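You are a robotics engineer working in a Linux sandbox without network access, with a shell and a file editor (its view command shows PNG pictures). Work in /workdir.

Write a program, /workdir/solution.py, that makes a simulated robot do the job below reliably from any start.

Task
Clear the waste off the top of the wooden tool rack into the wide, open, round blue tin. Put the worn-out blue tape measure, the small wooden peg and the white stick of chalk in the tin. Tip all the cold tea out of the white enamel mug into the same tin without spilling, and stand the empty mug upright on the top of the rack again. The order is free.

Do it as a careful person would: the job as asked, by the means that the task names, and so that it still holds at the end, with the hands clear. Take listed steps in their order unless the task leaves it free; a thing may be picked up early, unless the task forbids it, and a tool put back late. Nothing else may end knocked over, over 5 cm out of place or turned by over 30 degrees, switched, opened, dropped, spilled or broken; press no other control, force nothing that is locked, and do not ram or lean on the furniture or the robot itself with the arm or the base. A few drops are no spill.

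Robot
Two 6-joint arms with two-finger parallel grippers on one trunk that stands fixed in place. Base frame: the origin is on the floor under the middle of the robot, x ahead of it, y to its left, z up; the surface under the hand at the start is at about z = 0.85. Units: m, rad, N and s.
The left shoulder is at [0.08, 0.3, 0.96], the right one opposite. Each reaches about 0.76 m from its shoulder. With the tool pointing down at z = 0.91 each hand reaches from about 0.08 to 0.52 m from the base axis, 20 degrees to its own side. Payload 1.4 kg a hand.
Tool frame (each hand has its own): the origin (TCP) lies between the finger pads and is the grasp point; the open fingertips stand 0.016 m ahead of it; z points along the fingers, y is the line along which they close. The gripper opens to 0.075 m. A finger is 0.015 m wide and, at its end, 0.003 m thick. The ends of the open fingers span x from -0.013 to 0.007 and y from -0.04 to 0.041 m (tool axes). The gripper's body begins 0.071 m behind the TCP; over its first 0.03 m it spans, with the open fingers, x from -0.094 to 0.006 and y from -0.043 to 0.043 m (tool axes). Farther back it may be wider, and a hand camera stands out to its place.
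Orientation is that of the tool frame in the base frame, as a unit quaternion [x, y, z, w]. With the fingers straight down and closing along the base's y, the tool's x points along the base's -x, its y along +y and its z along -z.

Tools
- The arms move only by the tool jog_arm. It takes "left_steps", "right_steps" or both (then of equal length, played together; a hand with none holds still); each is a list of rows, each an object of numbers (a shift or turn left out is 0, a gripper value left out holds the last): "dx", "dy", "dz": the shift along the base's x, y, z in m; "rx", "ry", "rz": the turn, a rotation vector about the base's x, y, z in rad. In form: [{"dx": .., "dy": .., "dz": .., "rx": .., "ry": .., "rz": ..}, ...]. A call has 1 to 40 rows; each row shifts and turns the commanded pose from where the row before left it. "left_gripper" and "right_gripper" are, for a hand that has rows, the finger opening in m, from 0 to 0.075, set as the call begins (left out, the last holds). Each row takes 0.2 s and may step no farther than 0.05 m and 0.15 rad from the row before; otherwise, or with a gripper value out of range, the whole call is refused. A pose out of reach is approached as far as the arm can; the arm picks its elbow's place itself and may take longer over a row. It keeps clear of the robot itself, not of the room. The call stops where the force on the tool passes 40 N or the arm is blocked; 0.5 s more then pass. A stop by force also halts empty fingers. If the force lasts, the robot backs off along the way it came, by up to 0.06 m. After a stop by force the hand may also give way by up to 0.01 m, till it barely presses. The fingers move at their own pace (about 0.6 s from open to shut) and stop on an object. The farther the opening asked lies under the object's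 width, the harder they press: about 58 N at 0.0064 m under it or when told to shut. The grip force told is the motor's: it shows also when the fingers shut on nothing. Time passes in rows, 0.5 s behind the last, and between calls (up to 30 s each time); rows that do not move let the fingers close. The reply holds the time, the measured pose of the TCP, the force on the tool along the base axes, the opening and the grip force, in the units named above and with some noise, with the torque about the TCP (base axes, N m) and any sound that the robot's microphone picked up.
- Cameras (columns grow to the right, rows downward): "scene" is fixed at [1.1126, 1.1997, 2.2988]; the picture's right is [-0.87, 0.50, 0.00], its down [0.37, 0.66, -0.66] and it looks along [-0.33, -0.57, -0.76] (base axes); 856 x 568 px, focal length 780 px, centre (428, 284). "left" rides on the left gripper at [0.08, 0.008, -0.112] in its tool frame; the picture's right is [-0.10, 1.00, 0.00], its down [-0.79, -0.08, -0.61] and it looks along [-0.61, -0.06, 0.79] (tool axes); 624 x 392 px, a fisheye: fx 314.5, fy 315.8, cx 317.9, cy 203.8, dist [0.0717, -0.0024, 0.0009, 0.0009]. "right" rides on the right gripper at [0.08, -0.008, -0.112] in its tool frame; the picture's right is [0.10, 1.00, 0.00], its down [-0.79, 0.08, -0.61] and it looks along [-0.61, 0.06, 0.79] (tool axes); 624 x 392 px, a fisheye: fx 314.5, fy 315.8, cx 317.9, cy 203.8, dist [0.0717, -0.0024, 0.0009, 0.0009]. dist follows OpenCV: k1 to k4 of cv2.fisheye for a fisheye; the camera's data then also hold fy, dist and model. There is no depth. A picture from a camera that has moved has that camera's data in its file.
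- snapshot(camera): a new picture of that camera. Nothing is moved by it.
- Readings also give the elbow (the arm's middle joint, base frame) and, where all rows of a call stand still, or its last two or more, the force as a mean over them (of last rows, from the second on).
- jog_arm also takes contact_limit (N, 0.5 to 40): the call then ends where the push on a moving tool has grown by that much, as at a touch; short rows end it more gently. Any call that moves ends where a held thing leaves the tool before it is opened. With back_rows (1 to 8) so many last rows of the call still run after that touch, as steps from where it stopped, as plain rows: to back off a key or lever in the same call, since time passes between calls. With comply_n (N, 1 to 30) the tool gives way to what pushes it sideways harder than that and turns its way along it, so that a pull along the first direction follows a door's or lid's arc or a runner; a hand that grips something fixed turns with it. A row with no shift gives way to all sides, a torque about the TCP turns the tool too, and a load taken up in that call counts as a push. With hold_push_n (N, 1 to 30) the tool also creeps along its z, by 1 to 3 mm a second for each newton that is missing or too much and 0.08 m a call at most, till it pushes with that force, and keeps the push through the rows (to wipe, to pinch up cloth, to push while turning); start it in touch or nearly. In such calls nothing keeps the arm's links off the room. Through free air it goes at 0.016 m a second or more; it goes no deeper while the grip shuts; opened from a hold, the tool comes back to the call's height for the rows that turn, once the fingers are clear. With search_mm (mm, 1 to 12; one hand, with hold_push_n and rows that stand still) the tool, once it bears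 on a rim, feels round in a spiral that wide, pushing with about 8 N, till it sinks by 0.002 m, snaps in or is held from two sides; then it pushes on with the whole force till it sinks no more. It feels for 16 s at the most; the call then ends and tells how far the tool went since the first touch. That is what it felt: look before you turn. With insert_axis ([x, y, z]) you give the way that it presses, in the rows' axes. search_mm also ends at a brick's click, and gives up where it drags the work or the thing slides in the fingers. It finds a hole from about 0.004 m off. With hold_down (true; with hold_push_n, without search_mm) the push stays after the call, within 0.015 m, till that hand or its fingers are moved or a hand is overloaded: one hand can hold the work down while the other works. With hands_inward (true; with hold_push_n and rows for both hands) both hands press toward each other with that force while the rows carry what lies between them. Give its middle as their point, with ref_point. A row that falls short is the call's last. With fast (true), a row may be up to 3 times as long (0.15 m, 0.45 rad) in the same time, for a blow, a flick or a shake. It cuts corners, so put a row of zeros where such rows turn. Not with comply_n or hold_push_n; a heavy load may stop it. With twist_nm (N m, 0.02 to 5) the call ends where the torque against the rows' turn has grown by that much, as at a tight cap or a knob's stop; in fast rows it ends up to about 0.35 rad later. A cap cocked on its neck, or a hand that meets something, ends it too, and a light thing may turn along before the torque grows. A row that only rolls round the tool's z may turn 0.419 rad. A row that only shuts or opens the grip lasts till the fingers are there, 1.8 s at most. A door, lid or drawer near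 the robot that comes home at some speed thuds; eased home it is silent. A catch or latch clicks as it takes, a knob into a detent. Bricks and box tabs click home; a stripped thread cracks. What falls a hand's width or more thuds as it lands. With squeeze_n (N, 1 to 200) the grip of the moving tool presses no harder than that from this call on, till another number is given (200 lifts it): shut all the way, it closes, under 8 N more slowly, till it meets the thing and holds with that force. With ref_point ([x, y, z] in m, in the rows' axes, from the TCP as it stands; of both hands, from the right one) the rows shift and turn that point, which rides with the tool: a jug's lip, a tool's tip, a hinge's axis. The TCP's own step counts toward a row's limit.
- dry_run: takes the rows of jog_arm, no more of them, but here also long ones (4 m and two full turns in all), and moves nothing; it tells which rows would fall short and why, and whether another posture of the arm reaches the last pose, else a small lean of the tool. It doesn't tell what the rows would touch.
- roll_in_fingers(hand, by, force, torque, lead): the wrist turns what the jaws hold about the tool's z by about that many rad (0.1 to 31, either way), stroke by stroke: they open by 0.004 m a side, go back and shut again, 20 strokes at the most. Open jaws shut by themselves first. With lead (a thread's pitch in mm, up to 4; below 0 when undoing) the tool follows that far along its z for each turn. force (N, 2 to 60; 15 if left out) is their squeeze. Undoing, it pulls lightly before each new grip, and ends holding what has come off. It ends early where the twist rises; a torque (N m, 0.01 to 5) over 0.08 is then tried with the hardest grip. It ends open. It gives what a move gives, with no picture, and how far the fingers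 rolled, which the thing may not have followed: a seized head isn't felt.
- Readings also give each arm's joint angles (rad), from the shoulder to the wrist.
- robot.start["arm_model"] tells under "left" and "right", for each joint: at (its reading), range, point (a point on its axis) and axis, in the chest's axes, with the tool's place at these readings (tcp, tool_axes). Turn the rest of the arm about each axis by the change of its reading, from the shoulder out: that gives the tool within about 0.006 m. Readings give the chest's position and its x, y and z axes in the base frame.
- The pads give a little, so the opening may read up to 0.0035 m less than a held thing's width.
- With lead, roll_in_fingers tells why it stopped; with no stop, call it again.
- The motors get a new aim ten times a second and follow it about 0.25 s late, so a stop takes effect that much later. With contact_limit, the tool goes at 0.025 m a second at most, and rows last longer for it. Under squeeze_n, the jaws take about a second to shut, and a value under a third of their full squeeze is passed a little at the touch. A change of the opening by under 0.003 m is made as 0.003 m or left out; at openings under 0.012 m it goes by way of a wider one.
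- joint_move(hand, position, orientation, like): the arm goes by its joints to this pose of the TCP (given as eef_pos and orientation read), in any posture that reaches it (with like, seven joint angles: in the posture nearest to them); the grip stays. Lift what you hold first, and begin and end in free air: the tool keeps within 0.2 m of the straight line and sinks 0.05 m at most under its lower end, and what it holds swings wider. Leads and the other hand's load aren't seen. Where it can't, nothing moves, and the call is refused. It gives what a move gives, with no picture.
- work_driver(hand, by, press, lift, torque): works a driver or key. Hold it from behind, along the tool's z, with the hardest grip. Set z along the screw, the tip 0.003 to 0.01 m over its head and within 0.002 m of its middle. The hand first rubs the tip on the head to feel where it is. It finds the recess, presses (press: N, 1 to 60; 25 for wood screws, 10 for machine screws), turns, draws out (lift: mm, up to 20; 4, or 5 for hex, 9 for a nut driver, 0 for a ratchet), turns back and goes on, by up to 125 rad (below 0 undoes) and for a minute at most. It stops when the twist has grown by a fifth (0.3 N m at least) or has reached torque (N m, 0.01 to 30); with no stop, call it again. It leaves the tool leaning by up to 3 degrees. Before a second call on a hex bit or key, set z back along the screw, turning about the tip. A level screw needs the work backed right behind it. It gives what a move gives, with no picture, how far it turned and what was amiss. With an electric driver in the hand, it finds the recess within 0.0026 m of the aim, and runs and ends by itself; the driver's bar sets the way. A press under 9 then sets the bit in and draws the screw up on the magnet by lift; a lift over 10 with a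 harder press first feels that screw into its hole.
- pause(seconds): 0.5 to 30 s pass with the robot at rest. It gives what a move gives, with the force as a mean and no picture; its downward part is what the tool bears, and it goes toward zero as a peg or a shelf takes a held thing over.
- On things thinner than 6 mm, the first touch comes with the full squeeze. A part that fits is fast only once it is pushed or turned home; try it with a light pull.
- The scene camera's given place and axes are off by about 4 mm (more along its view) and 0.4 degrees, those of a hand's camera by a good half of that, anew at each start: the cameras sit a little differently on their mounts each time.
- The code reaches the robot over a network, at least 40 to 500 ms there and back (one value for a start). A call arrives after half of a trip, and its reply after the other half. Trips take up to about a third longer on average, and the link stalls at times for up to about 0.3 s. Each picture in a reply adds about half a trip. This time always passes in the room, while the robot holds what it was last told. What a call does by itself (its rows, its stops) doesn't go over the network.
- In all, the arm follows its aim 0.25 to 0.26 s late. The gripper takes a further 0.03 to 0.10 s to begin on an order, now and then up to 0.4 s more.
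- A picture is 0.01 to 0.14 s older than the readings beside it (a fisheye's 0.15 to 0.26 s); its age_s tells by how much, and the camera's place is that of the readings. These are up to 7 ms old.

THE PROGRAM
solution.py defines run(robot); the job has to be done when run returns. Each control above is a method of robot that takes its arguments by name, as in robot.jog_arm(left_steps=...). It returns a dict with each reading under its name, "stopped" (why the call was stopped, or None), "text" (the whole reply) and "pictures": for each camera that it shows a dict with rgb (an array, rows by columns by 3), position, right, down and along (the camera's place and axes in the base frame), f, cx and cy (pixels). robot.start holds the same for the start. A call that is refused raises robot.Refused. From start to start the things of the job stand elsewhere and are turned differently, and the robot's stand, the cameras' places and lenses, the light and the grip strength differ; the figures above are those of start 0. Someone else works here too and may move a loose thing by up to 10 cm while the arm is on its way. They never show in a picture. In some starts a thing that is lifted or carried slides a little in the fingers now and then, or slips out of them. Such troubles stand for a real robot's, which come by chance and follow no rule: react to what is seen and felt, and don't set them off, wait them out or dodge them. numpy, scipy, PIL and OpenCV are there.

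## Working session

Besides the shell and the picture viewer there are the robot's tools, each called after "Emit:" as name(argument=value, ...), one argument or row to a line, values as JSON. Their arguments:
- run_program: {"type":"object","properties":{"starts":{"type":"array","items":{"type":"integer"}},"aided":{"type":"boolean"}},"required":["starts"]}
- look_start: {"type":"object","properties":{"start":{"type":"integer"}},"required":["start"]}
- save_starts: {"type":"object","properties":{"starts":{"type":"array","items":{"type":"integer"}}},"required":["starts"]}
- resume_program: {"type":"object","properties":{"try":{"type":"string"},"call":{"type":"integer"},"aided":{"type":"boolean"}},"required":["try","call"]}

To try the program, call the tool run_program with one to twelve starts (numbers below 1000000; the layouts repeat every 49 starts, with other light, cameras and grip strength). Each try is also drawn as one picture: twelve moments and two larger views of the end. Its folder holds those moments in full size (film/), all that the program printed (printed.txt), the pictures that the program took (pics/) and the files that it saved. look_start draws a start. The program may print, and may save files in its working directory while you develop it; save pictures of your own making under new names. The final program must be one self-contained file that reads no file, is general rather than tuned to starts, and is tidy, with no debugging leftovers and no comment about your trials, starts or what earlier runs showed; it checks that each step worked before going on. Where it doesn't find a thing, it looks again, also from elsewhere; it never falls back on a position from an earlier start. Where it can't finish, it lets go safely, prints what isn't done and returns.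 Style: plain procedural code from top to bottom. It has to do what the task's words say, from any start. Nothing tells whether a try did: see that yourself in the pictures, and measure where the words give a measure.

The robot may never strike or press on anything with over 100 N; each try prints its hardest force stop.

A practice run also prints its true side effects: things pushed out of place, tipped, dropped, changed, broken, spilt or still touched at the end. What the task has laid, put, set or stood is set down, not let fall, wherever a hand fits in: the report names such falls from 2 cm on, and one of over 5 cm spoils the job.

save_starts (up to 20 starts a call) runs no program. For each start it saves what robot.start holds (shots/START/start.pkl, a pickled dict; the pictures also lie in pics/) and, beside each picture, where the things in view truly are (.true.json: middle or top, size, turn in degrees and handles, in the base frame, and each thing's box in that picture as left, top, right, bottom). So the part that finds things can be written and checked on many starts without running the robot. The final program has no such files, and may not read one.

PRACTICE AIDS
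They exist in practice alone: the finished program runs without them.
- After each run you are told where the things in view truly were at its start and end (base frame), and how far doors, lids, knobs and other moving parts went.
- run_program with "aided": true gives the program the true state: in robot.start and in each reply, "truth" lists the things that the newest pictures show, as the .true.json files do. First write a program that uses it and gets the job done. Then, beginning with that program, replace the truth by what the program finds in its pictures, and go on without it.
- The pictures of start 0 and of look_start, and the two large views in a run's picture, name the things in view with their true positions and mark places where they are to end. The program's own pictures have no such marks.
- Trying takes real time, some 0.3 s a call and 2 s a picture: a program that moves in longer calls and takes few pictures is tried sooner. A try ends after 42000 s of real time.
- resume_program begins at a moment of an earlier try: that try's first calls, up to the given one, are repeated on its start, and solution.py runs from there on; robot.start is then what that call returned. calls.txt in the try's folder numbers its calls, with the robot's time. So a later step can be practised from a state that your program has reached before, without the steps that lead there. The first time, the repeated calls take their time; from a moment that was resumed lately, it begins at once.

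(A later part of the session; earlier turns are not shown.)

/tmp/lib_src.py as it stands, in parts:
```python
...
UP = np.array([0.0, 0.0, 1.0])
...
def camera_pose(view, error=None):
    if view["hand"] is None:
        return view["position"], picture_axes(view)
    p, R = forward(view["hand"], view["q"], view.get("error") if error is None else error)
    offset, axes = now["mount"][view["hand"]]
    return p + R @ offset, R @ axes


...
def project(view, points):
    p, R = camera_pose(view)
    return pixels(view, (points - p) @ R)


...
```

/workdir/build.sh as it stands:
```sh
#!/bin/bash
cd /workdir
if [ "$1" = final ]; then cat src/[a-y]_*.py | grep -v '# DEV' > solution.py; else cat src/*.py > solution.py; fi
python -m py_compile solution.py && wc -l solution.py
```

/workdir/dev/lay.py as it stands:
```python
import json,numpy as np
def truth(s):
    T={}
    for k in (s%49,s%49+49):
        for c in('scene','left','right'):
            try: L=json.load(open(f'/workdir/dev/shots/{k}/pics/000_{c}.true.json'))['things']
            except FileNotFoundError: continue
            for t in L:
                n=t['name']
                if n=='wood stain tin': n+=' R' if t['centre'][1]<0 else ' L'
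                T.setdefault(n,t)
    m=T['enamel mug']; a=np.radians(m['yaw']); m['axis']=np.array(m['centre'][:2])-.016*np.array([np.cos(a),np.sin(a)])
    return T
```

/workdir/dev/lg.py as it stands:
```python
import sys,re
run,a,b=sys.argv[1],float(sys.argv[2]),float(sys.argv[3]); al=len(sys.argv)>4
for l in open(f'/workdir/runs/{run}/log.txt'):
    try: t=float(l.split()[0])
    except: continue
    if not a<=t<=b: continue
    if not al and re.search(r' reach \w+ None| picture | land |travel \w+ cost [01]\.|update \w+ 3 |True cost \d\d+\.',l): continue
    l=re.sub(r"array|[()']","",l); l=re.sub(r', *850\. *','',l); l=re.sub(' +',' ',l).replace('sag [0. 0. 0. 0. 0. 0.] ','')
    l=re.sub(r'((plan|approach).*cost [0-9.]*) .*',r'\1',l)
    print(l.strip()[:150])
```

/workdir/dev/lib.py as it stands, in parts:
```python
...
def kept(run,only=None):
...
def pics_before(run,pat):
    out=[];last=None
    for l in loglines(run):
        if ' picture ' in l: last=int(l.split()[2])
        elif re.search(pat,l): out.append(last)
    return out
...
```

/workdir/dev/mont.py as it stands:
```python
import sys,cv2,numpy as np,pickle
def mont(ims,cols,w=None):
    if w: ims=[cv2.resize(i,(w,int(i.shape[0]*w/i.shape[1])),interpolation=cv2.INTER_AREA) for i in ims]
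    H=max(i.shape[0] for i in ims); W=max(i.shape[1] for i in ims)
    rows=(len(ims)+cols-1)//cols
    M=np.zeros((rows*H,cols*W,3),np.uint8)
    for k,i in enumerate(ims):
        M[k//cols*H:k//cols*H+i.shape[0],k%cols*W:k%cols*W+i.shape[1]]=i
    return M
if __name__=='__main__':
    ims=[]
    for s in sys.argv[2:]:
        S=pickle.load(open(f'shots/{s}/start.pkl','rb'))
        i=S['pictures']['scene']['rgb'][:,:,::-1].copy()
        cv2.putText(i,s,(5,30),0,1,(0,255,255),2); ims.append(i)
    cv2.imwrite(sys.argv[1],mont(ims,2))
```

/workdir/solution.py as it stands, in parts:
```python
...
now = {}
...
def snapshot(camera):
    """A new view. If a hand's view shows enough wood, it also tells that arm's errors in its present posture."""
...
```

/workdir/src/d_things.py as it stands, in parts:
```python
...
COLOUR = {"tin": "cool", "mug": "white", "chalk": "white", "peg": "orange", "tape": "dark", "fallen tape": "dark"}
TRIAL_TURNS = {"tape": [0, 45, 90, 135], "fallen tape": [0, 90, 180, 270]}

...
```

```bash
cd /workdir; sed -i 's/"fallen tape": \[0, 90, 180, 270\]/"fallen tape": [0, 60, 120, 180, 240, 300]/' src/d_things.py; ./build.sh; grep -n " 39[5-9]\.\| 40[0-3]\." runs/013_start98/calls.txt; cat > dev/resume_tail.py <<'EOF'


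class Proxy:
    def __init__(self, robot):
        self.robot = robot
        pics = {c: robot.snapshot(camera=c)["pictures"][c] for c in ("left", "right", "scene")}
        self.start = dict(robot.start, pictures=pics)
    def __getattr__(self, k):
        return getattr(self.robot, k)
_run, _survey = run, survey
def survey():
    first = "reference" not in now
    ok = _survey()
    if first and ok:
        for n in PRE_DONE:
            now["done"].add(n)
            if n != "mug": now["things"][n] = dict(name=n, p=now["things"]["tin"]["p"] + [-0.026, -0.027, 0], R=np.eye(3))
    return ok
def run(robot):
    global JOBS
    JOBS = {k: v for k, v in JOBS.items() if k not in PRE_DONE}
    _run(Proxy(robot))
EOF
cat dev/resume_tail.py >> solution.py; echo 'PRE_DONE = ("chalk", "peg", "mug")' >> solution.py
```

```text
1349 solution.py
184:184 395.7 s jog_arm
185:185 397.2 s jog_arm
186:186 398.9 s jog_arm
187:187 403.4 s jog_arm
```

Emit:
resume_program(
  try="013_start98",
  call=186,
)

```text
start 98: the program ran to its end; ended at 522 s after 53 calls; force stops 0; side effects: none; picture: runs/015_start98/film.png
truly, at the start (base frame, m): tape measure middle [0.49, -0.189, 0.883], turned -81.0 degrees; biscuit tin middle [0.625, 0.077, 0.892], turned -91.0 degrees; chalk stick middle [0.5, 0.211, 0.856], turned 177.0 degrees; beech peg middle [0.608, 0.386, 0.859], turned 4.0 degrees; enamel mug middle [0.735, 0.277, 0.89], turned -76.0 degrees; tool rack top top [0.65, -0.1, 0.85], turned -90.0 degrees; wood stain tin middle [0.62, -0.346, 0.912], turned -90.0 degrees; crane pendant in button middle [0.464, -0.59, 0.909], slid to -0.0 (shut 0.0, open 0.004); crane pendant out button middle [0.516, -0.59, 0.909], slid to -0.0 (shut 0.0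, open 0.004); crane pendant middle [0.55, -0.59, 0.875], turned -90.0 degrees; crane pendant down button middle [0.568, -0.59, 0.909], slid to -0.0 (shut 0.0, open 0.004); crane pendant up button middle [0.62, -0.59, 0.909], slid to -0.0 (shut 0.0, open 0.004); wood stain tin middle [0.77, 0.47, 0.912], turned -60.0 degrees; crane pendant stop switch middle [0.682, -0.59, 0.915], turned to 0.0 degrees (shut 0.0, open 90.0)
truly, at the end (base frame, m): tape measure middle [0.605, 0.108, 0.87], turned -47.0 degrees; biscuit tin middle [0.624, 0.077, 0.892], turned -90.0 degrees; chalk stick middle [0.641, 0.142, 0.86], turned 146.0 degrees; beech peg middle [0.598, 0.05, 0.863], turned -3.0 degrees; enamel mug middle [0.613, 0.283, 0.89], turned -37.0 degrees; tool rack top top [0.65, -0.1, 0.85], turned -90.0 degrees; crane pendant in button middle [0.464, -0.59, 0.909], slid to -0.0 (shut 0.0, open 0.004); crane pendant out button middle [0.516, -0.59, 0.909], slid to -0.0 (shut 0.0, open 0.004); crane pendant down button middle [0.568, -0.59, 0.909], slid to -0.0 (shut 0.0, open 0.004); wood stain tin middle [0.62, -0.346, 0.912], turned -90.0 degrees; crane pendant middle [0.55, -0.59, 0.875], turned -90.0 degrees; crane pendant up button middle [0.62, -0.59, 0.909], slid to -0.0 (shut 0.0, open 0.004)
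truly, parts that move: crane pendant in button slides from 0 (shut) to 4 (open) mm: -0 at the start, -0 to -0 on the way, -0 at the end; crane pendant out button slides from 0 (shut) to 4 (open) mm: -0 at the start, -0 to -0 on the way, -0 at the end; crane pendant down button slides from 0 (shut) to 4 (open) mm: -0 at the start, -0 to -0 on the way, -0 at the end; crane pendant up button slides from 0 (shut) to 4 (open) mm: -0 at the start, -0 to -0 on the way, -0 at the end; crane pendant stop switch turns from 0 (shut) to 90 (open) degrees: 0 at the start, 0 to 0 on the way, 0 at the end
```

```bash
cd /workdir; ./build.sh; python dev/lg.py 015_start98 0 900 a | grep -v ' local \|picture\|calibrated\|travel' | cut -c1-130; for s in 100 74 123 83; do echo "== $s"; python dev/lg.py 013_start$s 0 900 | grep "=====\|held up\|again\|stopped\|calibrated left\|rim\| tea " | cut -c1-70 | tr '\n' ';'; echo; done
```

```text
1349 solution.py
450 update tin 11 tin, [617.9, 86.2], yaw 0 score 0.81/0.18 sight 4.08
450 update mug 11 mug, [594.1, 300.3], yaw -36 score 1.02/0.07 sight 3.28
450 update chalk 11 chalk, [859.1, 338.7], yaw 101 score 0.22/0.16 sight 1.59
450 update peg 11 peg, [365.7, 349.3], yaw 92 score 0.33/0.29 sight 1.91
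450 update tape 11 fallen tape, [509.8, 301.1], yaw -163 score 0.58/0.30 sight 3.92
450 plan left tape None cost 1.8
450 plan right tape None cost 38.3
480 reach left None miss [-3.3 0.9 8.8] w 0.0751
480 update tape 1 fallen tape, [510.6, 300.9], yaw -160 score 0.62/0.28 sight 1.00
485 reach left None miss [-1.8 0.8 -0.5] sag [-2.3 29.4 -4.6 -7. 6.9 -2. ] w 0.0751
486 land left miss [-1.2 0.2 7.8] depth 0.0020 [5.3, 0.1, 0.9]
487 land left miss [-1.4 2. 4. ] depth 0.0080 [-2.8, 0.2, 1.5]
488 land left miss [-1.3 0.2 -2.4] depth 0.0140 [-1.3, 0.4, 1.9]
490 grasp left fallen tape w 0.0670 58.3 None
493 reach left None miss [-4.7 0.3 -3.9] sag [ 0. -14. -6. -17.5 0. 0. ] w 0.0670
493 approach left cost 1.4
500 reach left None miss [-4. 3.6 5.8] sag [ 0. -14. -6. -17.5 0. 0. ] w 0.0670
500 glance mug 0.31, [ 0.1, -1.3, 0. ]
500 update tin 3 tin, [618.4, 85.7], yaw 0 score 0.60/0.07 sight 0.86
506 reach left None miss [-2.4 0.6 -0.1] sag [ -2.2 7.9 -23.6 -23.3 6.2 4.5] w 0.0670
509 land left miss [-5.4 1.3 -0.4] depth 0.0040 [-6.0, 1.1, -1.1]
510 land left miss [-4.1 0.9 0.5] depth 0.0086 [4.1, -0.4, 1.8]
514 reach left None miss [-1.3 0.8 -6.5] w 0.0751
514 glance mug 0.31, [ 0.1, -1.2, 0. ]
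514 update tin 3 tin, [616.9, 85.9], yaw 0 score 0.72/0.09 sight 0.87
514 ===== tape True 514.0
522 reach left None miss [-1.3 0.2 6.7] w 0.0751
522 cpu 37.788161406
== 100
53 calibrated left 0.61 [-0.4 0.1 0.2 1. 3.1 -0.4] [3.9 4.1 1.9];115 ===== chalk True 114.9;168 ===== peg True 167.8;186 rim score 0.56 [ 5.9 0.5 -0.2] along 5.7;200 in hand score 0.87 rim shift [ 2.4 -1. 8.4] turn [ 1.8 -3.5 -3.7] ;207 in hand score 1.08 rim shift [ 4.3 -0.5 -5.3] turn [ 0.6 -0.5 -1.2;221 ===== mug False 221.4;236 rim score 0.85 [-1.7 3.2 1. ] along -1.4;246 in hand score 1.18 rim shift [-1.1 2. 3.2] turn [ 0.3 3.2 -0.1] up;255 in hand score 0.92 rim shift [0.6 1.5 0.8] turn [ 0.8 0.5 -1.1] up;292 in hand score 0.92 rim shift [-0.9 0.4 1.8] turn [ 0.4 0.9 -0.6] u;299 in hand score 1.11 rim shift [-1.1 1.5 2.4] turn [ 0.8 1.2 -1.1] u;340 tea left 0 of 101;340 tea left 0 of 105;340 tea left 0 of 105;340 tea None 0 of 105;340 ===== mug True 339.7;378 ===== tape True 378.1;
== 74
54 calibrated left 0.65 [-0. -0.2 -0.2 -1.3 0.2 -0.5] [ 5.5 -2. 1.3];119 ===== chalk True 119.3;170 ===== peg True 170.4;183 rim score 0.56 [8.4 0.8 4.3] along 7.6;195 in hand score 0.89 rim shift [ 5.7 0.2 10.8] turn [ 3.2 -3.4 -7.4];205 in hand score 1.04 rim shift [ 1.4 -0. -2.1] turn [ 0.6 -0.6 -1.5];241 in hand score 1.07 rim shift [0. 0.1 1.5] turn [-0.2 1.2 0.5] up [;250 in hand score 0.98 rim shift [ 2.3 -0.1 1.5] turn [-0.4 3. 0.9] up;286 tea left 0 of 93;286 tea left 0 of 101;286 tea left 0 of 103;286 tea None 0 of 105;286 ===== mug True 285.8;330 ===== tape True 329.6;
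== 123
60 calibrated left 0.73 [-0.3 -0.2 -0.5 -0.9 0.2 -0.8] [ 0.4 -1.4 -1.9;132 ===== chalk True 131.6;187 ===== peg True 186.8;201 rim score 0.63 [6.9 0.8 1.2] along 6.5;216 in hand score 0.88 rim shift [9.3 1.5 9.2] turn [ 3.6 -4.9 -9.3] u;227 in hand score 1.10 rim shift [ 0.5 -0.4 -1.1] turn [ 0.3 -0.3 -0.7;266 in hand score 1.10 rim shift [-0.2 0.2 1.1] turn [-0.1 0.4 0. ] up;275 in hand score 1.07 rim shift [-3.3 -0.7 4.5] turn [-0.4 -0.1 0.7] ;314 tea left 0 of 86;314 tea left 0 of 105;314 tea left 0 of 101;314 tea None 0 of 105;314 ===== mug True 313.6;363 ===== tape True 363.3;
== 83
55 calibrated left 0.71 [-0.6 -0.5 -0.5 -0.5 1.3 1.3] [ -4.6 -10.8 0.3;123 ===== chalk False 122.6;175 ===== chalk True 174.6;227 ===== peg False 226.8;276 ===== peg True 275.5;296 rim score 0.82 [-2. -0.7 7.1] along -3.7;308 in hand score 0.62 rim shift [-5.1 -1.4 11.1] turn [-0.3 -0.2 0.3];316 in hand score 0.93 rim shift [-1.3 -0.2 11.1] turn [-0. 3.7 0. ] u;332 ===== mug False 331.7;347 rim score 0.80 [-13.3 6.7 1.3] along -7.1;402 calibrated left 0.64 [-0.6 -0.4 -0.7 -0.5 1.4 1.3] [ -5.7 -10.7 0.;425 rim score 0.76 [-3.9 3.7 7. ] along -1.1;435 in hand score 1.15 rim shift [-0.2 2.5 0.5] turn [-0. 0.8 -0.1] up;445 in hand score 0.89 rim shift [0.1 0.6 1.5] turn [ 0.8 1. -1.1] up ;483 in hand score 0.90 rim shift [0.7 2.5 0.3] turn [ 1.1 1.1 -1.4] up;491 in hand score 1.10 rim shift [-1.3 -0.6 1.2] turn [-0.2 -0.1 0.4] ;533 tea left 0 of 105;533 tea left 0 of 105;533 tea left 0 of 105;533 tea None 0 of 105;533 ===== mug True 533.1;573 ===== tape True 572.7;
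```

```bash
cd /workdir; ls runs/013_start100/film; cat > dev/ends.py <<'EOF'
import sys,cv2,numpy as np,glob
ims=[]
for run in sys.argv[1:]:
    f=sorted(glob.glob(f'/workdir/runs/{run}/film/*'))
    im=cv2.imread(f'/workdir/runs/{run}/film.png'); a=cv2.imread([x for x in f if 'end' not in x][-1])
    h,w=a.shape[:2]; a=cv2.resize(a[int(h*.12):int(h*.85),int(w*.15):int(w*.8)],(520,390),interpolation=cv2.INTER_CUBIC); cv2.putText(a,run,(5,20),0,.7,(0,255,0),2); ims.append(a)
while len(ims)%3: ims.append(ims[0]*0)
cv2.imwrite('/workdir/pics/ends.png',np.vstack([np.hstack(ims[i:i+3]) for i in range(0,len(ims),3)]))
EOF
python dev/ends.py 013_start100 013_start74 013_start123 013_start83 012_start131 015_start98
```

```text
00_0s.png
01_29s.png
02_53s.png
03_91s.png
04_111s.png
05_144s.png
06_181s.png
07_219s.png
08_269s.png
09_299s.png
10_340s.png
11_385s.png
```

View /workdir/pics/ends.png

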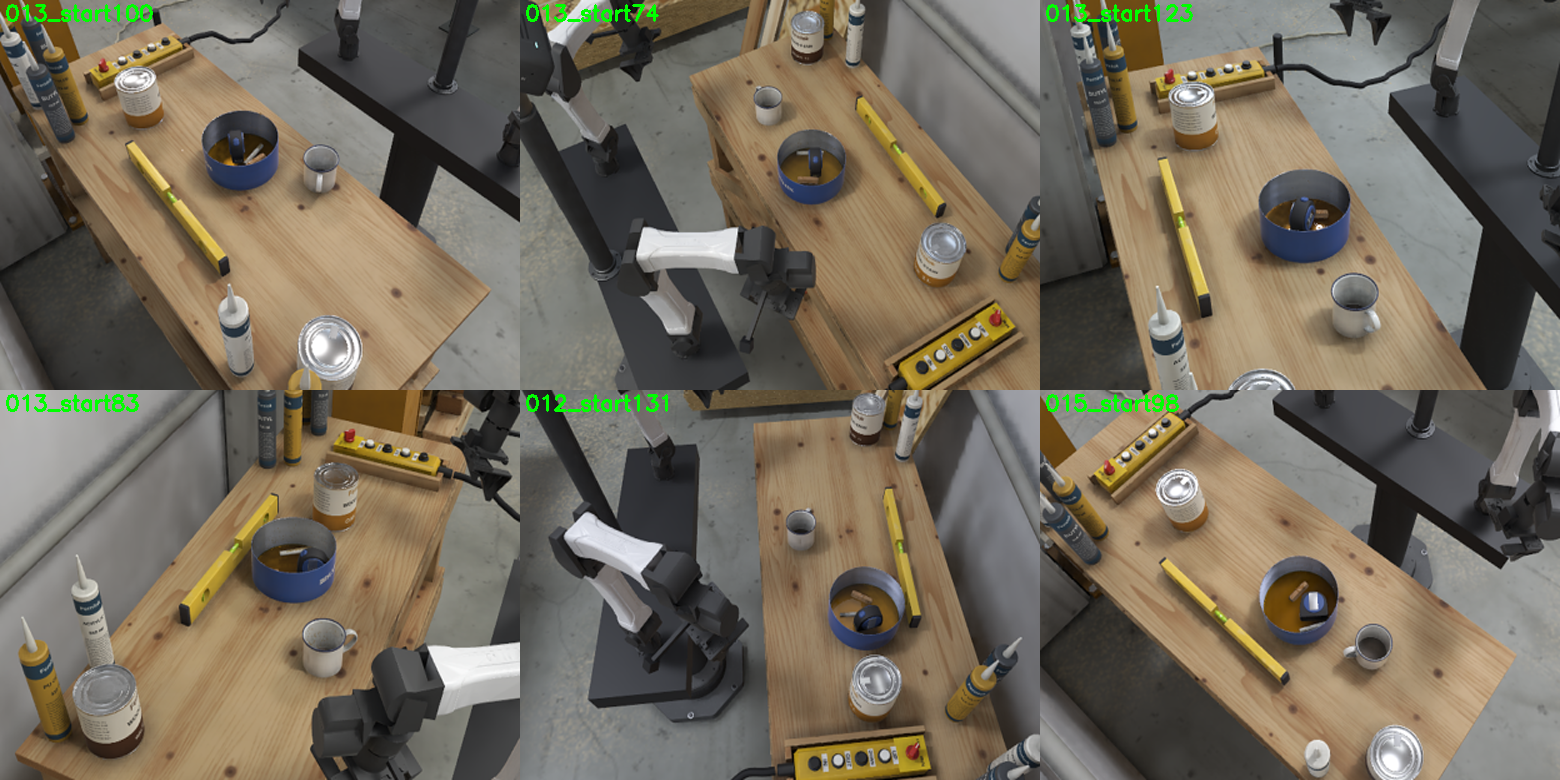

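```bash
cd /workdir/dev; cat > t41.py <<'EOF'
from lib import *
rows=[]
for run in ('013_start98','013_start74','013_start83'):
    e=pics_before(run,' tea ')[-1]; K,V=kept(run,list(range(11))+list(range(e-3,e+2))); ims=[]
    for v,p in [(V[10],V[11]['things']['mug']['p'] if V[11] else K['views'][11]['things']['mug']['p'])]+[(V[i],K['views'][e+1]['things']['mug']['p']) for i in range(e-3,e+1)]:
        u=project(v,p+.06*UP).astype(int); r=int(.065*v['f']/np.linalg.norm(p+.06*UP-camera_pose(v)[0]))
        im=cv2.copyMakeBorder(v['rgb'][...,::-1].copy(),200,200,200,200,0)[u[1]+200-r:u[1]+200+r,u[0]+200-r:u[0]+200+r]
        im=cv2.resize(im,(280,280),interpolation=cv2.INTER_CUBIC); ims.append(im[::-1,::-1] if v['hand'] else im)
    rows.append(np.hstack(ims))
cv2.imwrite('../pics/a.png',np.vstack(rows))
EOF
python t41.py
```

```text
(no output)
```

View /workdir/pics/a.png

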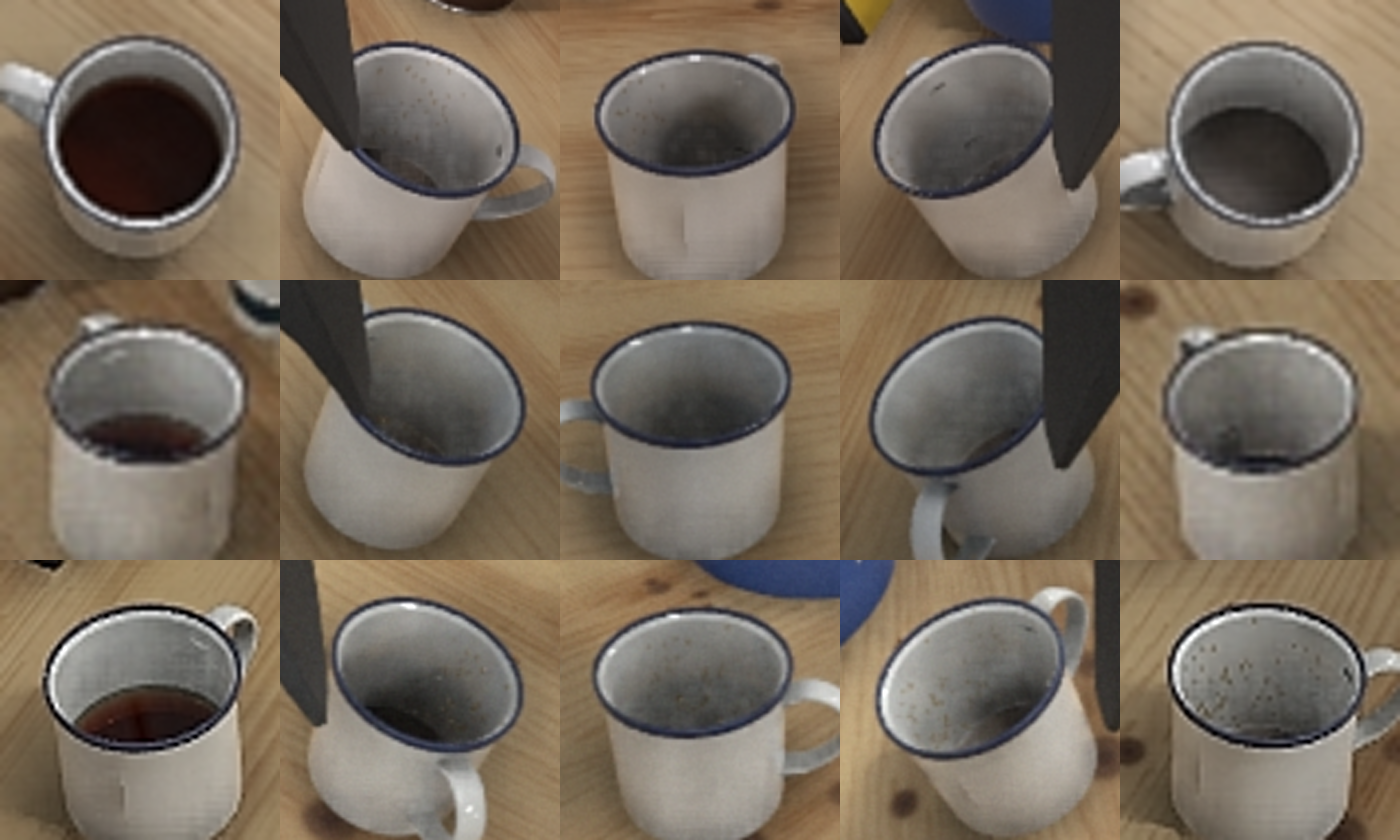

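```bash
cd /workdir && cat build.sh && wc -l src/*.py && ls runs | tail -20
```

```text
#!/bin/bash
cd /workdir
if [ "$1" = final ]; then cat src/[a-y]_*.py | grep -v '# DEV' > solution.py; else cat src/*.py > solution.py; fi
python -m py_compile solution.py && wc -l solution.py
   68 src/a_head.py
  115 src/b_arm.py
  211 src/c_camera.py
  174 src/d_things.py
   68 src/e_room.py
  184 src/f_plans.py
  113 src/g_moves.py
  194 src/h_looks.py
  197 src/i_job.py
   25 src/z_dev.py
 1349 total
009_start7
010_start1
011_start100
011_start107
011_start116
011_start120
011_start123
011_start125
011_start131
011_start98
012_start107
012_start131
013_start100
013_start107
013_start123
013_start74
013_start83
013_start98
014_start107
015_start98
```

```bash
cd /workdir && cat src/a_head.py src/b_arm.py src/c_camera.py
```

```text
"""Clear the rack: chalk, peg and tape measure go into the tin, and the tea is tipped in after them.

The scene camera's view of the rack top is the frame of reference. Each arm is calibrated against it
by the wood grain that its hand camera sees. Every move is planned against a model of the hand and of
what stands on the rack, and every step is checked before the next one begins.
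"""
import cv2
import numpy as np
from scipy import ndimage
from scipy.spatial.transform import Rotation

rad = np.radians
UP = np.array([0.0, 0.0, 1.0])
TOP = 0.85  # height of the rack top
HANDS = ("left", "right")
SIDE = {"left": 1.0, "right": -1.0}
rng = np.random.default_rng(0)

# All that the program knows at the moment; filled in by run().
now = {}


def unit(v):
    return v / (np.linalg.norm(v, axis=-1, keepdims=True) + 1e-12)


def span(a, b):
    """The distance between points, seen from above."""
    return np.linalg.norm((a - b)[..., :2], axis=-1)


def wrap(angle):
    return (angle + np.pi) % (2 * np.pi) - np.pi


def turn(axis, angle):
    """Rotation matrices about the x (0), y (1) or z (2) axis."""
    angle = np.asarray(angle, float)
    i, j = (axis + 1) % 3, (axis + 2) % 3
    R = np.zeros(angle.shape + (3, 3))
    R[..., axis, axis] = 1
    R[..., i, i] = R[..., j, j] = np.cos(angle)
    R[..., j, i] = np.sin(angle)
    R[..., i, j] = -np.sin(angle)
    return R


def flip(R):
    return np.swapaxes(R, -1, -2)


def apply(R, v):
    return np.einsum("...ij,...j->...i", R, v)


def placed(points, p, R):
    """Points of a body in the outer frame, for one pose of the body or for many."""
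    return points @ flip(R) + np.asarray(p)[..., None, :]


def combinations(*values):
    return [v.ravel() for v in np.meshgrid(*values, indexing="ij")]


def ramp(x, zero, one):
    return np.clip((x - zero) / (one - zero), 0, 1)


# ---------------------------------------------------------------- the arms

BASE = {hand: np.array([0.06, 0.3 * SIDE[hand], 0.96]) for hand in HANDS}
SHOULDER, UPPER_ARM, FOREARM, WRIST = 0.02, 0.264, np.array([0.245, 0.0, 0.06]), 0.074
WRIST_TO_TCP = np.array([0.044, 0.0, 0.1663])
LEVEL_TOOL = np.array([[0.0, 0, 1], [0, 1, 0], [-1, 0, 0]])
LOW = np.array([-2.5, -1.536, -1.536, -1.536, -1.536, -2.06])
WAY_LOW = np.array([-2.5, -0.5, -1.25, -1.536, -1.536, -2.06])  # keeps off the trunk and short of full stretch
HIGH = np.array([2.5, 2.06, 1.483, 1.536, 1.536, 2.06])
ASIDE = (30, 0.23, 1.05, 18, 0, -35)  # where a hand waits while the other one works


def tool_axes(heading, tilt, roll=0.0):
    """The tool leaning from straight down towards a heading, then rolled about its own z."""
    return turn(2, heading) @ turn(1, np.pi / 2 - tilt) @ turn(0, roll) @ LEVEL_TOOL


def chain(hand, q):
    """Nominal TCP and tool axes at joint angles q, and the places of elbow, wrist and yaw motor."""
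    R1 = turn(2, q[..., 0])
    R2 = R1 @ turn(1, q[..., 1])
    R3 = R2 @ turn(1, q[..., 2])
    R4 = R3 @ turn(1, q[..., 3])
    R = R4 @ turn(2, q[..., 4]) @ turn(0, q[..., 5]) @ LEVEL_TOOL
    elbow = BASE[hand] + SHOULDER * R1[..., 0] + UPPER_ARM * R2[..., 2]
    wrist = elbow + R3 @ FOREARM
    centre = wrist + WRIST * R4[..., 0]
    return centre + R @ WRIST_TO_TCP, R, elbow, wrist, centre + 0.055 * R4[..., 2]


def forward(hand, q, error=None):
    """True TCP and tool axes at joint readings q; error holds six joint offsets and a shift."""
    error = now["error"][hand] if error is None else error
    p, R = chain(hand, q + error[..., :6])[:2]
    return p + error[..., 6:], R


def inverse(hand, p, R, error=None):
    """Joint readings for a true pose, and how much room they leave (1 is ample, under 0 is too little)."""
    error = now["error"][hand] if error is None else error
    c = p - error[6:] - R @ WRIST_TO_TCP - BASE[hand]
    q1 = np.arctan2(c[..., 1], c[..., 0])
    M = turn(2, -q1) @ R @ LEVEL_TOOL.T
    pitch = np.arctan2(-M[..., 2, 0], M[..., 0, 0])
    q5 = np.arcsin(np.clip(M[..., 1, 0], -1, 1))
    q6 = np.arctan2(-M[..., 1, 2], M[..., 1, 1])
    x = np.hypot(c[..., 0], c[..., 1]) - SHOULDER - WRIST * np.cos(pitch)
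    z = c[..., 2] + WRIST * np.sin(pitch)
    far, fore = np.hypot(x, z), np.linalg.norm(FOREARM)
    q2 = np.arctan2(x, z) - np.arccos(np.clip((UPPER_ARM**2 + far**2 - fore**2) / (2 * UPPER_ARM * far), -1, 1))
    bend = np.arccos(np.clip((far**2 - UPPER_ARM**2 - fore**2) / (2 * UPPER_ARM * fore), -1, 1))
    q3 = bend - np.arctan2(FOREARM[0], FOREARM[2])
    q = np.stack([q1, q2, q3, pitch - q2 - q3, q5, q6], -1) - error[:6]
    to_limit = np.minimum(q - LOW, HIGH - q).min(-1)
    return q, np.minimum((to_limit - 0.03) / 0.12, (UPPER_ARM + fore - far - 0.003) / 0.015)


def other(hand):
    return HANDS[hand == "left"]


def joints(hand):
    j, s = now["reading"][hand + "_joint angles"], SIDE[hand]
    return np.array([-s * j[0], j[1], j[3] - np.pi / 2, j[4], s * (j[5] - np.pi / 2), -s * j[6]])


def hand_pose(hand):
    return forward(hand, joints(hand))


def width(hand):
    return now["reading"][hand + "_width"]


def jog(hand, rows, **options):
    """One call of jog_arm. Returns why it was stopped, or None."""
    reading = now["reading"] = now["robot"].jog_arm(**{hand + "_steps": rows}, **options)
    why = reading["stopped"] or ("out of reach" if "out of reach" in reading["text"] else None)
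    if why:
        now["command"][hand] = joints(hand)
    return why


def drive(hand, path, step=0.035, swing=0.11, rest=0, **options):
    """Command a path of joint angles, eased in and out, in rows of at most step m and swing rad."""
    knots = np.vstack([now["command"][hand], path])
    fine = np.vstack([np.linspace(a, b, 12, endpoint=False) for a, b in zip(knots, knots[1:])] + [knots[-1]])
    p, R = chain(hand, fine)[:2]
    turns = Rotation.from_matrix(R[1:] @ flip(R[:-1])).magnitude()
    effort = np.maximum(np.linalg.norm(np.diff(p, axis=0), axis=1) / step, turns / swing)
    effort = np.r_[0, np.cumsum(np.maximum(effort, np.abs(np.diff(fine, axis=0)).max(1) / 0.2) + 1e-9)]
    count = int(np.ceil(effort[-1])) + (2 if effort[-1] > 1.5 else 0)
    pace = np.minimum(1, (np.minimum(np.arange(count), np.arange(count)[::-1]) + 1) / 3)
    marks = np.r_[0, np.cumsum(pace)] / pace.sum() * effort[-1]
    q = np.stack([np.interp(marks, effort, column) for column in fine.T], -1)
    p, R = chain(hand, q)[:2]
    steps = np.c_[np.diff(p, axis=0), Rotation.from_matrix(R[1:] @ flip(R[:-1])).as_rotvec()]
    rows = [dict(zip(("dx", "dy", "dz", "rx", "ry", "rz"), map(float, s))) for s in steps] + [{}] * rest
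    for first in range(0, len(rows), 40):
        why = jog(hand, rows[first:first + 40], **options)
        if why:
            return why
        now["command"][hand] = q[min(first + 40, count)]
    return None


def set_fingers(hand, opening, **options):
    return jog(hand, [{}] * 3, **{hand + "_gripper": float(opening)}, **options)


def posture(hand, bearing, reach, height, tilt, roll=0.0, heading=None):
    """Joint angles for a pose given in degrees and as for the left arm; the right arm mirrors it."""
    bearing, heading = rad([bearing, bearing if heading is None else heading]) * SIDE[hand]
    p = BASE[hand] * [1, 1, 0] + [reach * np.cos(bearing), reach * np.sin(bearing), height]
    return inverse(hand, p, tool_axes(heading, rad(tilt), rad(roll) * SIDE[hand]))[0]


# ---------------------------------------------------------------- the cameras

CELL = 0.002
GRID = np.stack(np.meshgrid(np.arange(0.26, 1.04, CELL), np.arange(-0.76, 0.7, CELL), TOP, indexing="ij"), -1)[:, :, 0]
RACK_DEPTH = 0.56
DOUBT = np.r_[rad([0.6, 0.5, 0.6, 2.6, 2.0, 1.8]), 0.012, 0.01, 0.004]  # likely size of an arm's errors
SLACK = np.r_[rad([0.15, 0.15, 0.2, 0.3, 0.3, 0.3]), 0.001, 0.001, 0.001]  # and how they vary from pose to pose
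FINGER = np.array([[0.0075, 0, 0.014], [-0.006, 0, 0.014], [0.0075, 0.003, 0.014], [-0.006, 0.003, 0.014],
                   [0.0075, 0.007, -0.012], [0.0075, 0.024, -0.057], [0.0075, 0.024, -0.072], [0.0075, 0, -0.072],
                   [-0.045, 0, -0.057], [-0.045, 0.024, -0.057]])
PALM = np.stack(combinations([-0.09, 0.012], [-0.05, 0.05], [-0.115, -0.072]), -1)


def picture_axes(picture):
    u, _, v = np.linalg.svd(np.array([picture["right"], picture["down"], picture["along"]], float))
    return (u @ v).T


def camera_mount(hand):
    """Place and axes of a hand's camera in its tool frame."""
    picture = now["robot"].start["pictures"][hand]
    p, R = chain(hand, joints(hand))[:2]
    return R.T @ (picture["position"] - p), R.T @ picture_axes(picture)


def camera_pose(view, error=None):
    if view["hand"] is None:
        return view["position"], picture_axes(view)
    p, R = forward(view["hand"], view["q"], view.get("error") if error is None else error)
    offset, axes = now["mount"][view["hand"]]
    return p + R @ offset, R @ axes


def pixels(view, points):
    """Pixels of points that are given in the camera's own frame."""
    off_axis = np.hypot(points[..., 0], points[..., 1]) + 1e-9
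    if "dist" in view:
        angle = np.arctan2(off_axis, points[..., 2])
        scale = angle * np.polyval(np.r_[view["dist"][::-1], 1], angle**2) / off_axis
    else:
        scale = 1 / np.maximum(points[..., 2], 1e-3)
    return points[..., :2] * scale[..., None] * [view["f"], view.get("fy", view["f"])] + [view["cx"], view["cy"]]


def project(view, points):
    p, R = camera_pose(view)
    return pixels(view, (points - p) @ R)


def sample(image, uv):
    values = ndimage.map_coordinates(image, [uv[..., 1].ravel(), uv[..., 0].ravel()], order=1, output=np.float32)
    return values.reshape(uv.shape[:-1])


def on_grid(image, points):
    return sample(image, (points[..., 1::-1] - GRID[0, 0, 1::-1]) / CELL)


def blur(image, sigma):
    return cv2.GaussianBlur(image.astype(np.float32), (0, 0), sigma)


def shrink(mask, cells):
    return cv2.erode(mask.astype(np.uint8), np.ones((2 * cells + 1,) * 2)) > 0


def fingers(opening):
    """The corners of both fingers in the tool frame."""
    return [(FINGER + [0, opening / 2, 0]) * [1, side, 1] for side in (1, -1)]


def make_view(picture, hand, opening):
    """A picture with the arm's posture, the pixels that the gripper leaves clear, and its tones."""
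    view = dict(picture, hand=hand)
    hidden = np.zeros(picture["rgb"].shape[:2], np.uint8)
    if hand:
        offset, axes = now["mount"][hand]
        R = picture_axes(picture) @ axes.T
        view["q"] = inverse(hand, picture["position"] - R @ offset, R, np.zeros(9))[0]
        for part in fingers(opening) + [PALM]:
            cv2.fillConvexPoly(hidden, cv2.convexHull(np.int32(pixels(view, (part - offset) @ axes))), 1)
    r, g, b = np.log(blur(picture["rgb"], 0.7) + 4).transpose(2, 0, 1)
    return dict(view, clear=np.float32(shrink(hidden == 0, 6)), tones=(r - g, g - b, g))


def pine_tones(views):
    """How a camera shows the pine top: the commonest of the warmer colours where the rack must be."""
    samples = []
    for view in views:
        uv = project(view, GRID[90:270:4, 140:590:4])
        samples.append(np.stack([sample(tone, uv) for tone in view["tones"]], -1)[sample(view["clear"], uv) > 0.9])
    tones = np.vstack(samples)
    tones = tones[tones[:, 2] > 3.6]
    warmth = tones[:, 0] + tones[:, 1]
    tones = rng.permutation(tones[warmth > np.percentile(warmth, 60) - 0.25])[:800]
    alike = (((tones[:, None] - tones) / [0.06, 0.09, 0.6]) ** 2).sum(-1) < 1
    return np.median(tones[alike[np.argmax(alike.sum(1))]], 0)


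def add_colours(views):
    """Give one camera's views maps of the colours that matter, taken relative to the pine."""
    hand = views[0]["hand"]
    if hand not in now["pine"]:
        now["pine"][hand] = pine_tones(views)
    for view in views:
        red, yellow, light = [tone - pine for tone, pine in zip(view.pop("tones"), now["pine"][hand])]
        warmth = (red + yellow) / 0.47 + 1  # 0 for grey, 1 for the pine top, below 0 for blue
        wood = (warmth > 0.62) & (yellow < 0.17 + 0.5 * np.maximum(red, 0)) & (abs(red - 0.14) < 0.26) & (light > -1.1)
        cool = ramp(warmth, 0.8, 0.2)
        view.update(light=light, wood=np.float32(wood), cool=cool,
                    white=cool * ramp(light, -0.8, -0.4) * ramp(warmth, -0.7, -0.4),
                    dark=cool * ramp(light, -0.1, -0.5) * ramp(warmth, -1.2, -0.6),
                    orange=np.clip(red / 0.08, -1.0, 2.2) * blur(wood, 1.0) * ramp(yellow - red, -0.2, -0.12),
                    plain=shrink(wood & (red < 0.16) & (yellow < 0.17), 2) * view["clear"])
    return views


def top_view(view):
    """The brightness of the rack top as one view sees it, on the grid, and where it shows bare wood."""
    uv = project(view, GRID)
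    steep = unit(GRID - camera_pose(view)[0])[..., 2] < -0.35
    return sample(view["light"], uv), shrink((sample(view["wood"], uv) > 0.9) & steep & on_rack(GRID, 0.01), 2)


def on_rack(points, margin):
    """Whether points lie over the part of the rack top that the arms can work on."""
    return (np.abs(points[..., 0] - now["rack"]) < RACK_DEPTH / 2 - margin) & (np.abs(points[..., 1]) < 0.62)


def find_rack(views):
    """The x of the rack top's middle line: most wood lies just inside its long edges, least just outside."""
    strip = GRID[:, np.abs(GRID[0, :, 1]) < 0.45]
    wood = sum(sample(view["wood"] - 0.5 * view["clear"], project(view, strip)) for view in views).mean(1)
    inside = RACK_DEPTH / 2 - np.abs(strip[:, :1, 0] - strip[:, 0, 0])
    return strip[np.argmax((np.sign(inside) * (np.abs(inside) < 0.03) + 0.3 * (inside > 0)) @ wood), 0, 0]


def grain(light, bare, fine, coarse):
    """The wood's pattern between two scales, at even contrast."""
    band = bare * np.subtract(*[blur(light * bare, s) / (blur(bare, s) + 1e-4) for s in (fine, coarse)])
    return np.tanh(band / (2.5 * np.sqrt((band**2).sum() / (bare.sum() + 1)) + 1e-6))


def grain_patch(view, scales, count):
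    """Sight lines of a view to bare wood, the pattern seen along them, and the pattern to match it to."""
    light, bare = top_view(view)
    wanted, known = now["reference"]
    if scales[0] < 2:
        bare = known = bare & known
    cells = np.flatnonzero(shrink(bare, 1))
    cells = rng.choice(cells, min(len(cells) * count // 30000, count), replace=False)
    p, R = camera_pose(view)
    return (GRID.reshape(-1, 3)[cells] - p) @ R, grain(light, bare, *scales).ravel()[cells], grain(wanted, known, *scales)


def grain_found(view, error):
    """The reference pattern where a view's sight lines meet the top, if the arm had this error."""
    lines, _, wanted = view["patch"]
    p, R = camera_pose(view, error)
    lines = lines @ flip(R)
    return on_grid(wanted, p[..., None, :] + lines * (TOP - p[..., None, 2:]) / np.minimum(lines[..., 2:], -1e-3))


def grain_match(views, error):
    seen = np.concatenate([view["patch"][1] for view in views])
    found = np.concatenate([grain_found(view, error) for view in views], -1)
    return found @ seen / np.sqrt((seen @ seen) * ((found**2).sum(-1) + 0.1 * (seen @ seen)) + 1e-9)


def fit_errors(views, error, usual, doubt):
    """Gauss-Newton for the arm's errors, held near the usual ones, and for those at each single view."""
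    count = len(views)
    x = (np.array([error] + [view["error"] for view in views]) - usual) / DOUBT
    ties = np.c_[np.ones(count), -np.eye(count)]
    prior = np.kron(ties.T @ ties, np.diag((DOUBT / SLACK) ** 2))
    prior[:9, :9] += np.diag((DOUBT / doubt) ** 2)
    probes = 0.02 * np.vstack([np.zeros(9), np.eye(9), -np.eye(9)])
    for _ in range(8):
        matrix, pull = prior.copy(), prior @ x.ravel()
        for k, view in enumerate(views, 1):
            found = grain_found(view, usual + (x[k] + probes) * DOUBT)
            misfit, slope = found[0] - view["patch"][1], (found[1:10] - found[10:]) / 0.04
            weighted = slope * 0.15 / (1 + (misfit / 0.35) ** 2)
            matrix[9 * k:9 * k + 9, 9 * k:9 * k + 9] += weighted @ slope.T
            pull[9 * k:9 * k + 9] += weighted @ misfit
        x -= 1.4 * np.linalg.solve(matrix, pull).reshape(x.shape)
    return usual + x * DOUBT


def calibrate(views, usual, doubt):
    """An arm's errors from its views, and how well the grain then matches, from 0 to 1."""
    for view in views:
        view["error"] = usual
        view["patch"] = grain_patch(view, (3, 12), 3500 // len(views))
    if sum(len(view["patch"][1]) for view in views) < 200:
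        return usual, 0.0
    trials = usual + rng.normal(size=(800 * len(views), 9)) * doubt
    for spread in (0.3, 0.15, 0.0):
        best = trials[np.argsort(-grain_match(views, trials))[:20]]
        trials = np.vstack([best] + [best + rng.normal(size=best.shape) * doubt * spread for _ in range(60)])
    errors = [best[0]] * (len(views) + 1)
    for scales in ((2.5, 10), (1.5, 7), (1.0, 5)):
        for view, error in zip(views, errors[1:]):
            view["error"] = error
            view["patch"] = grain_patch(view, scales, 6000)
        errors = fit_errors(views, errors[0], usual, doubt)
    for view, error in zip(views, errors[1:]):
        view["error"] = error
    return errors[0], np.mean([grain_match([view], view["error"]) for view in views])
```

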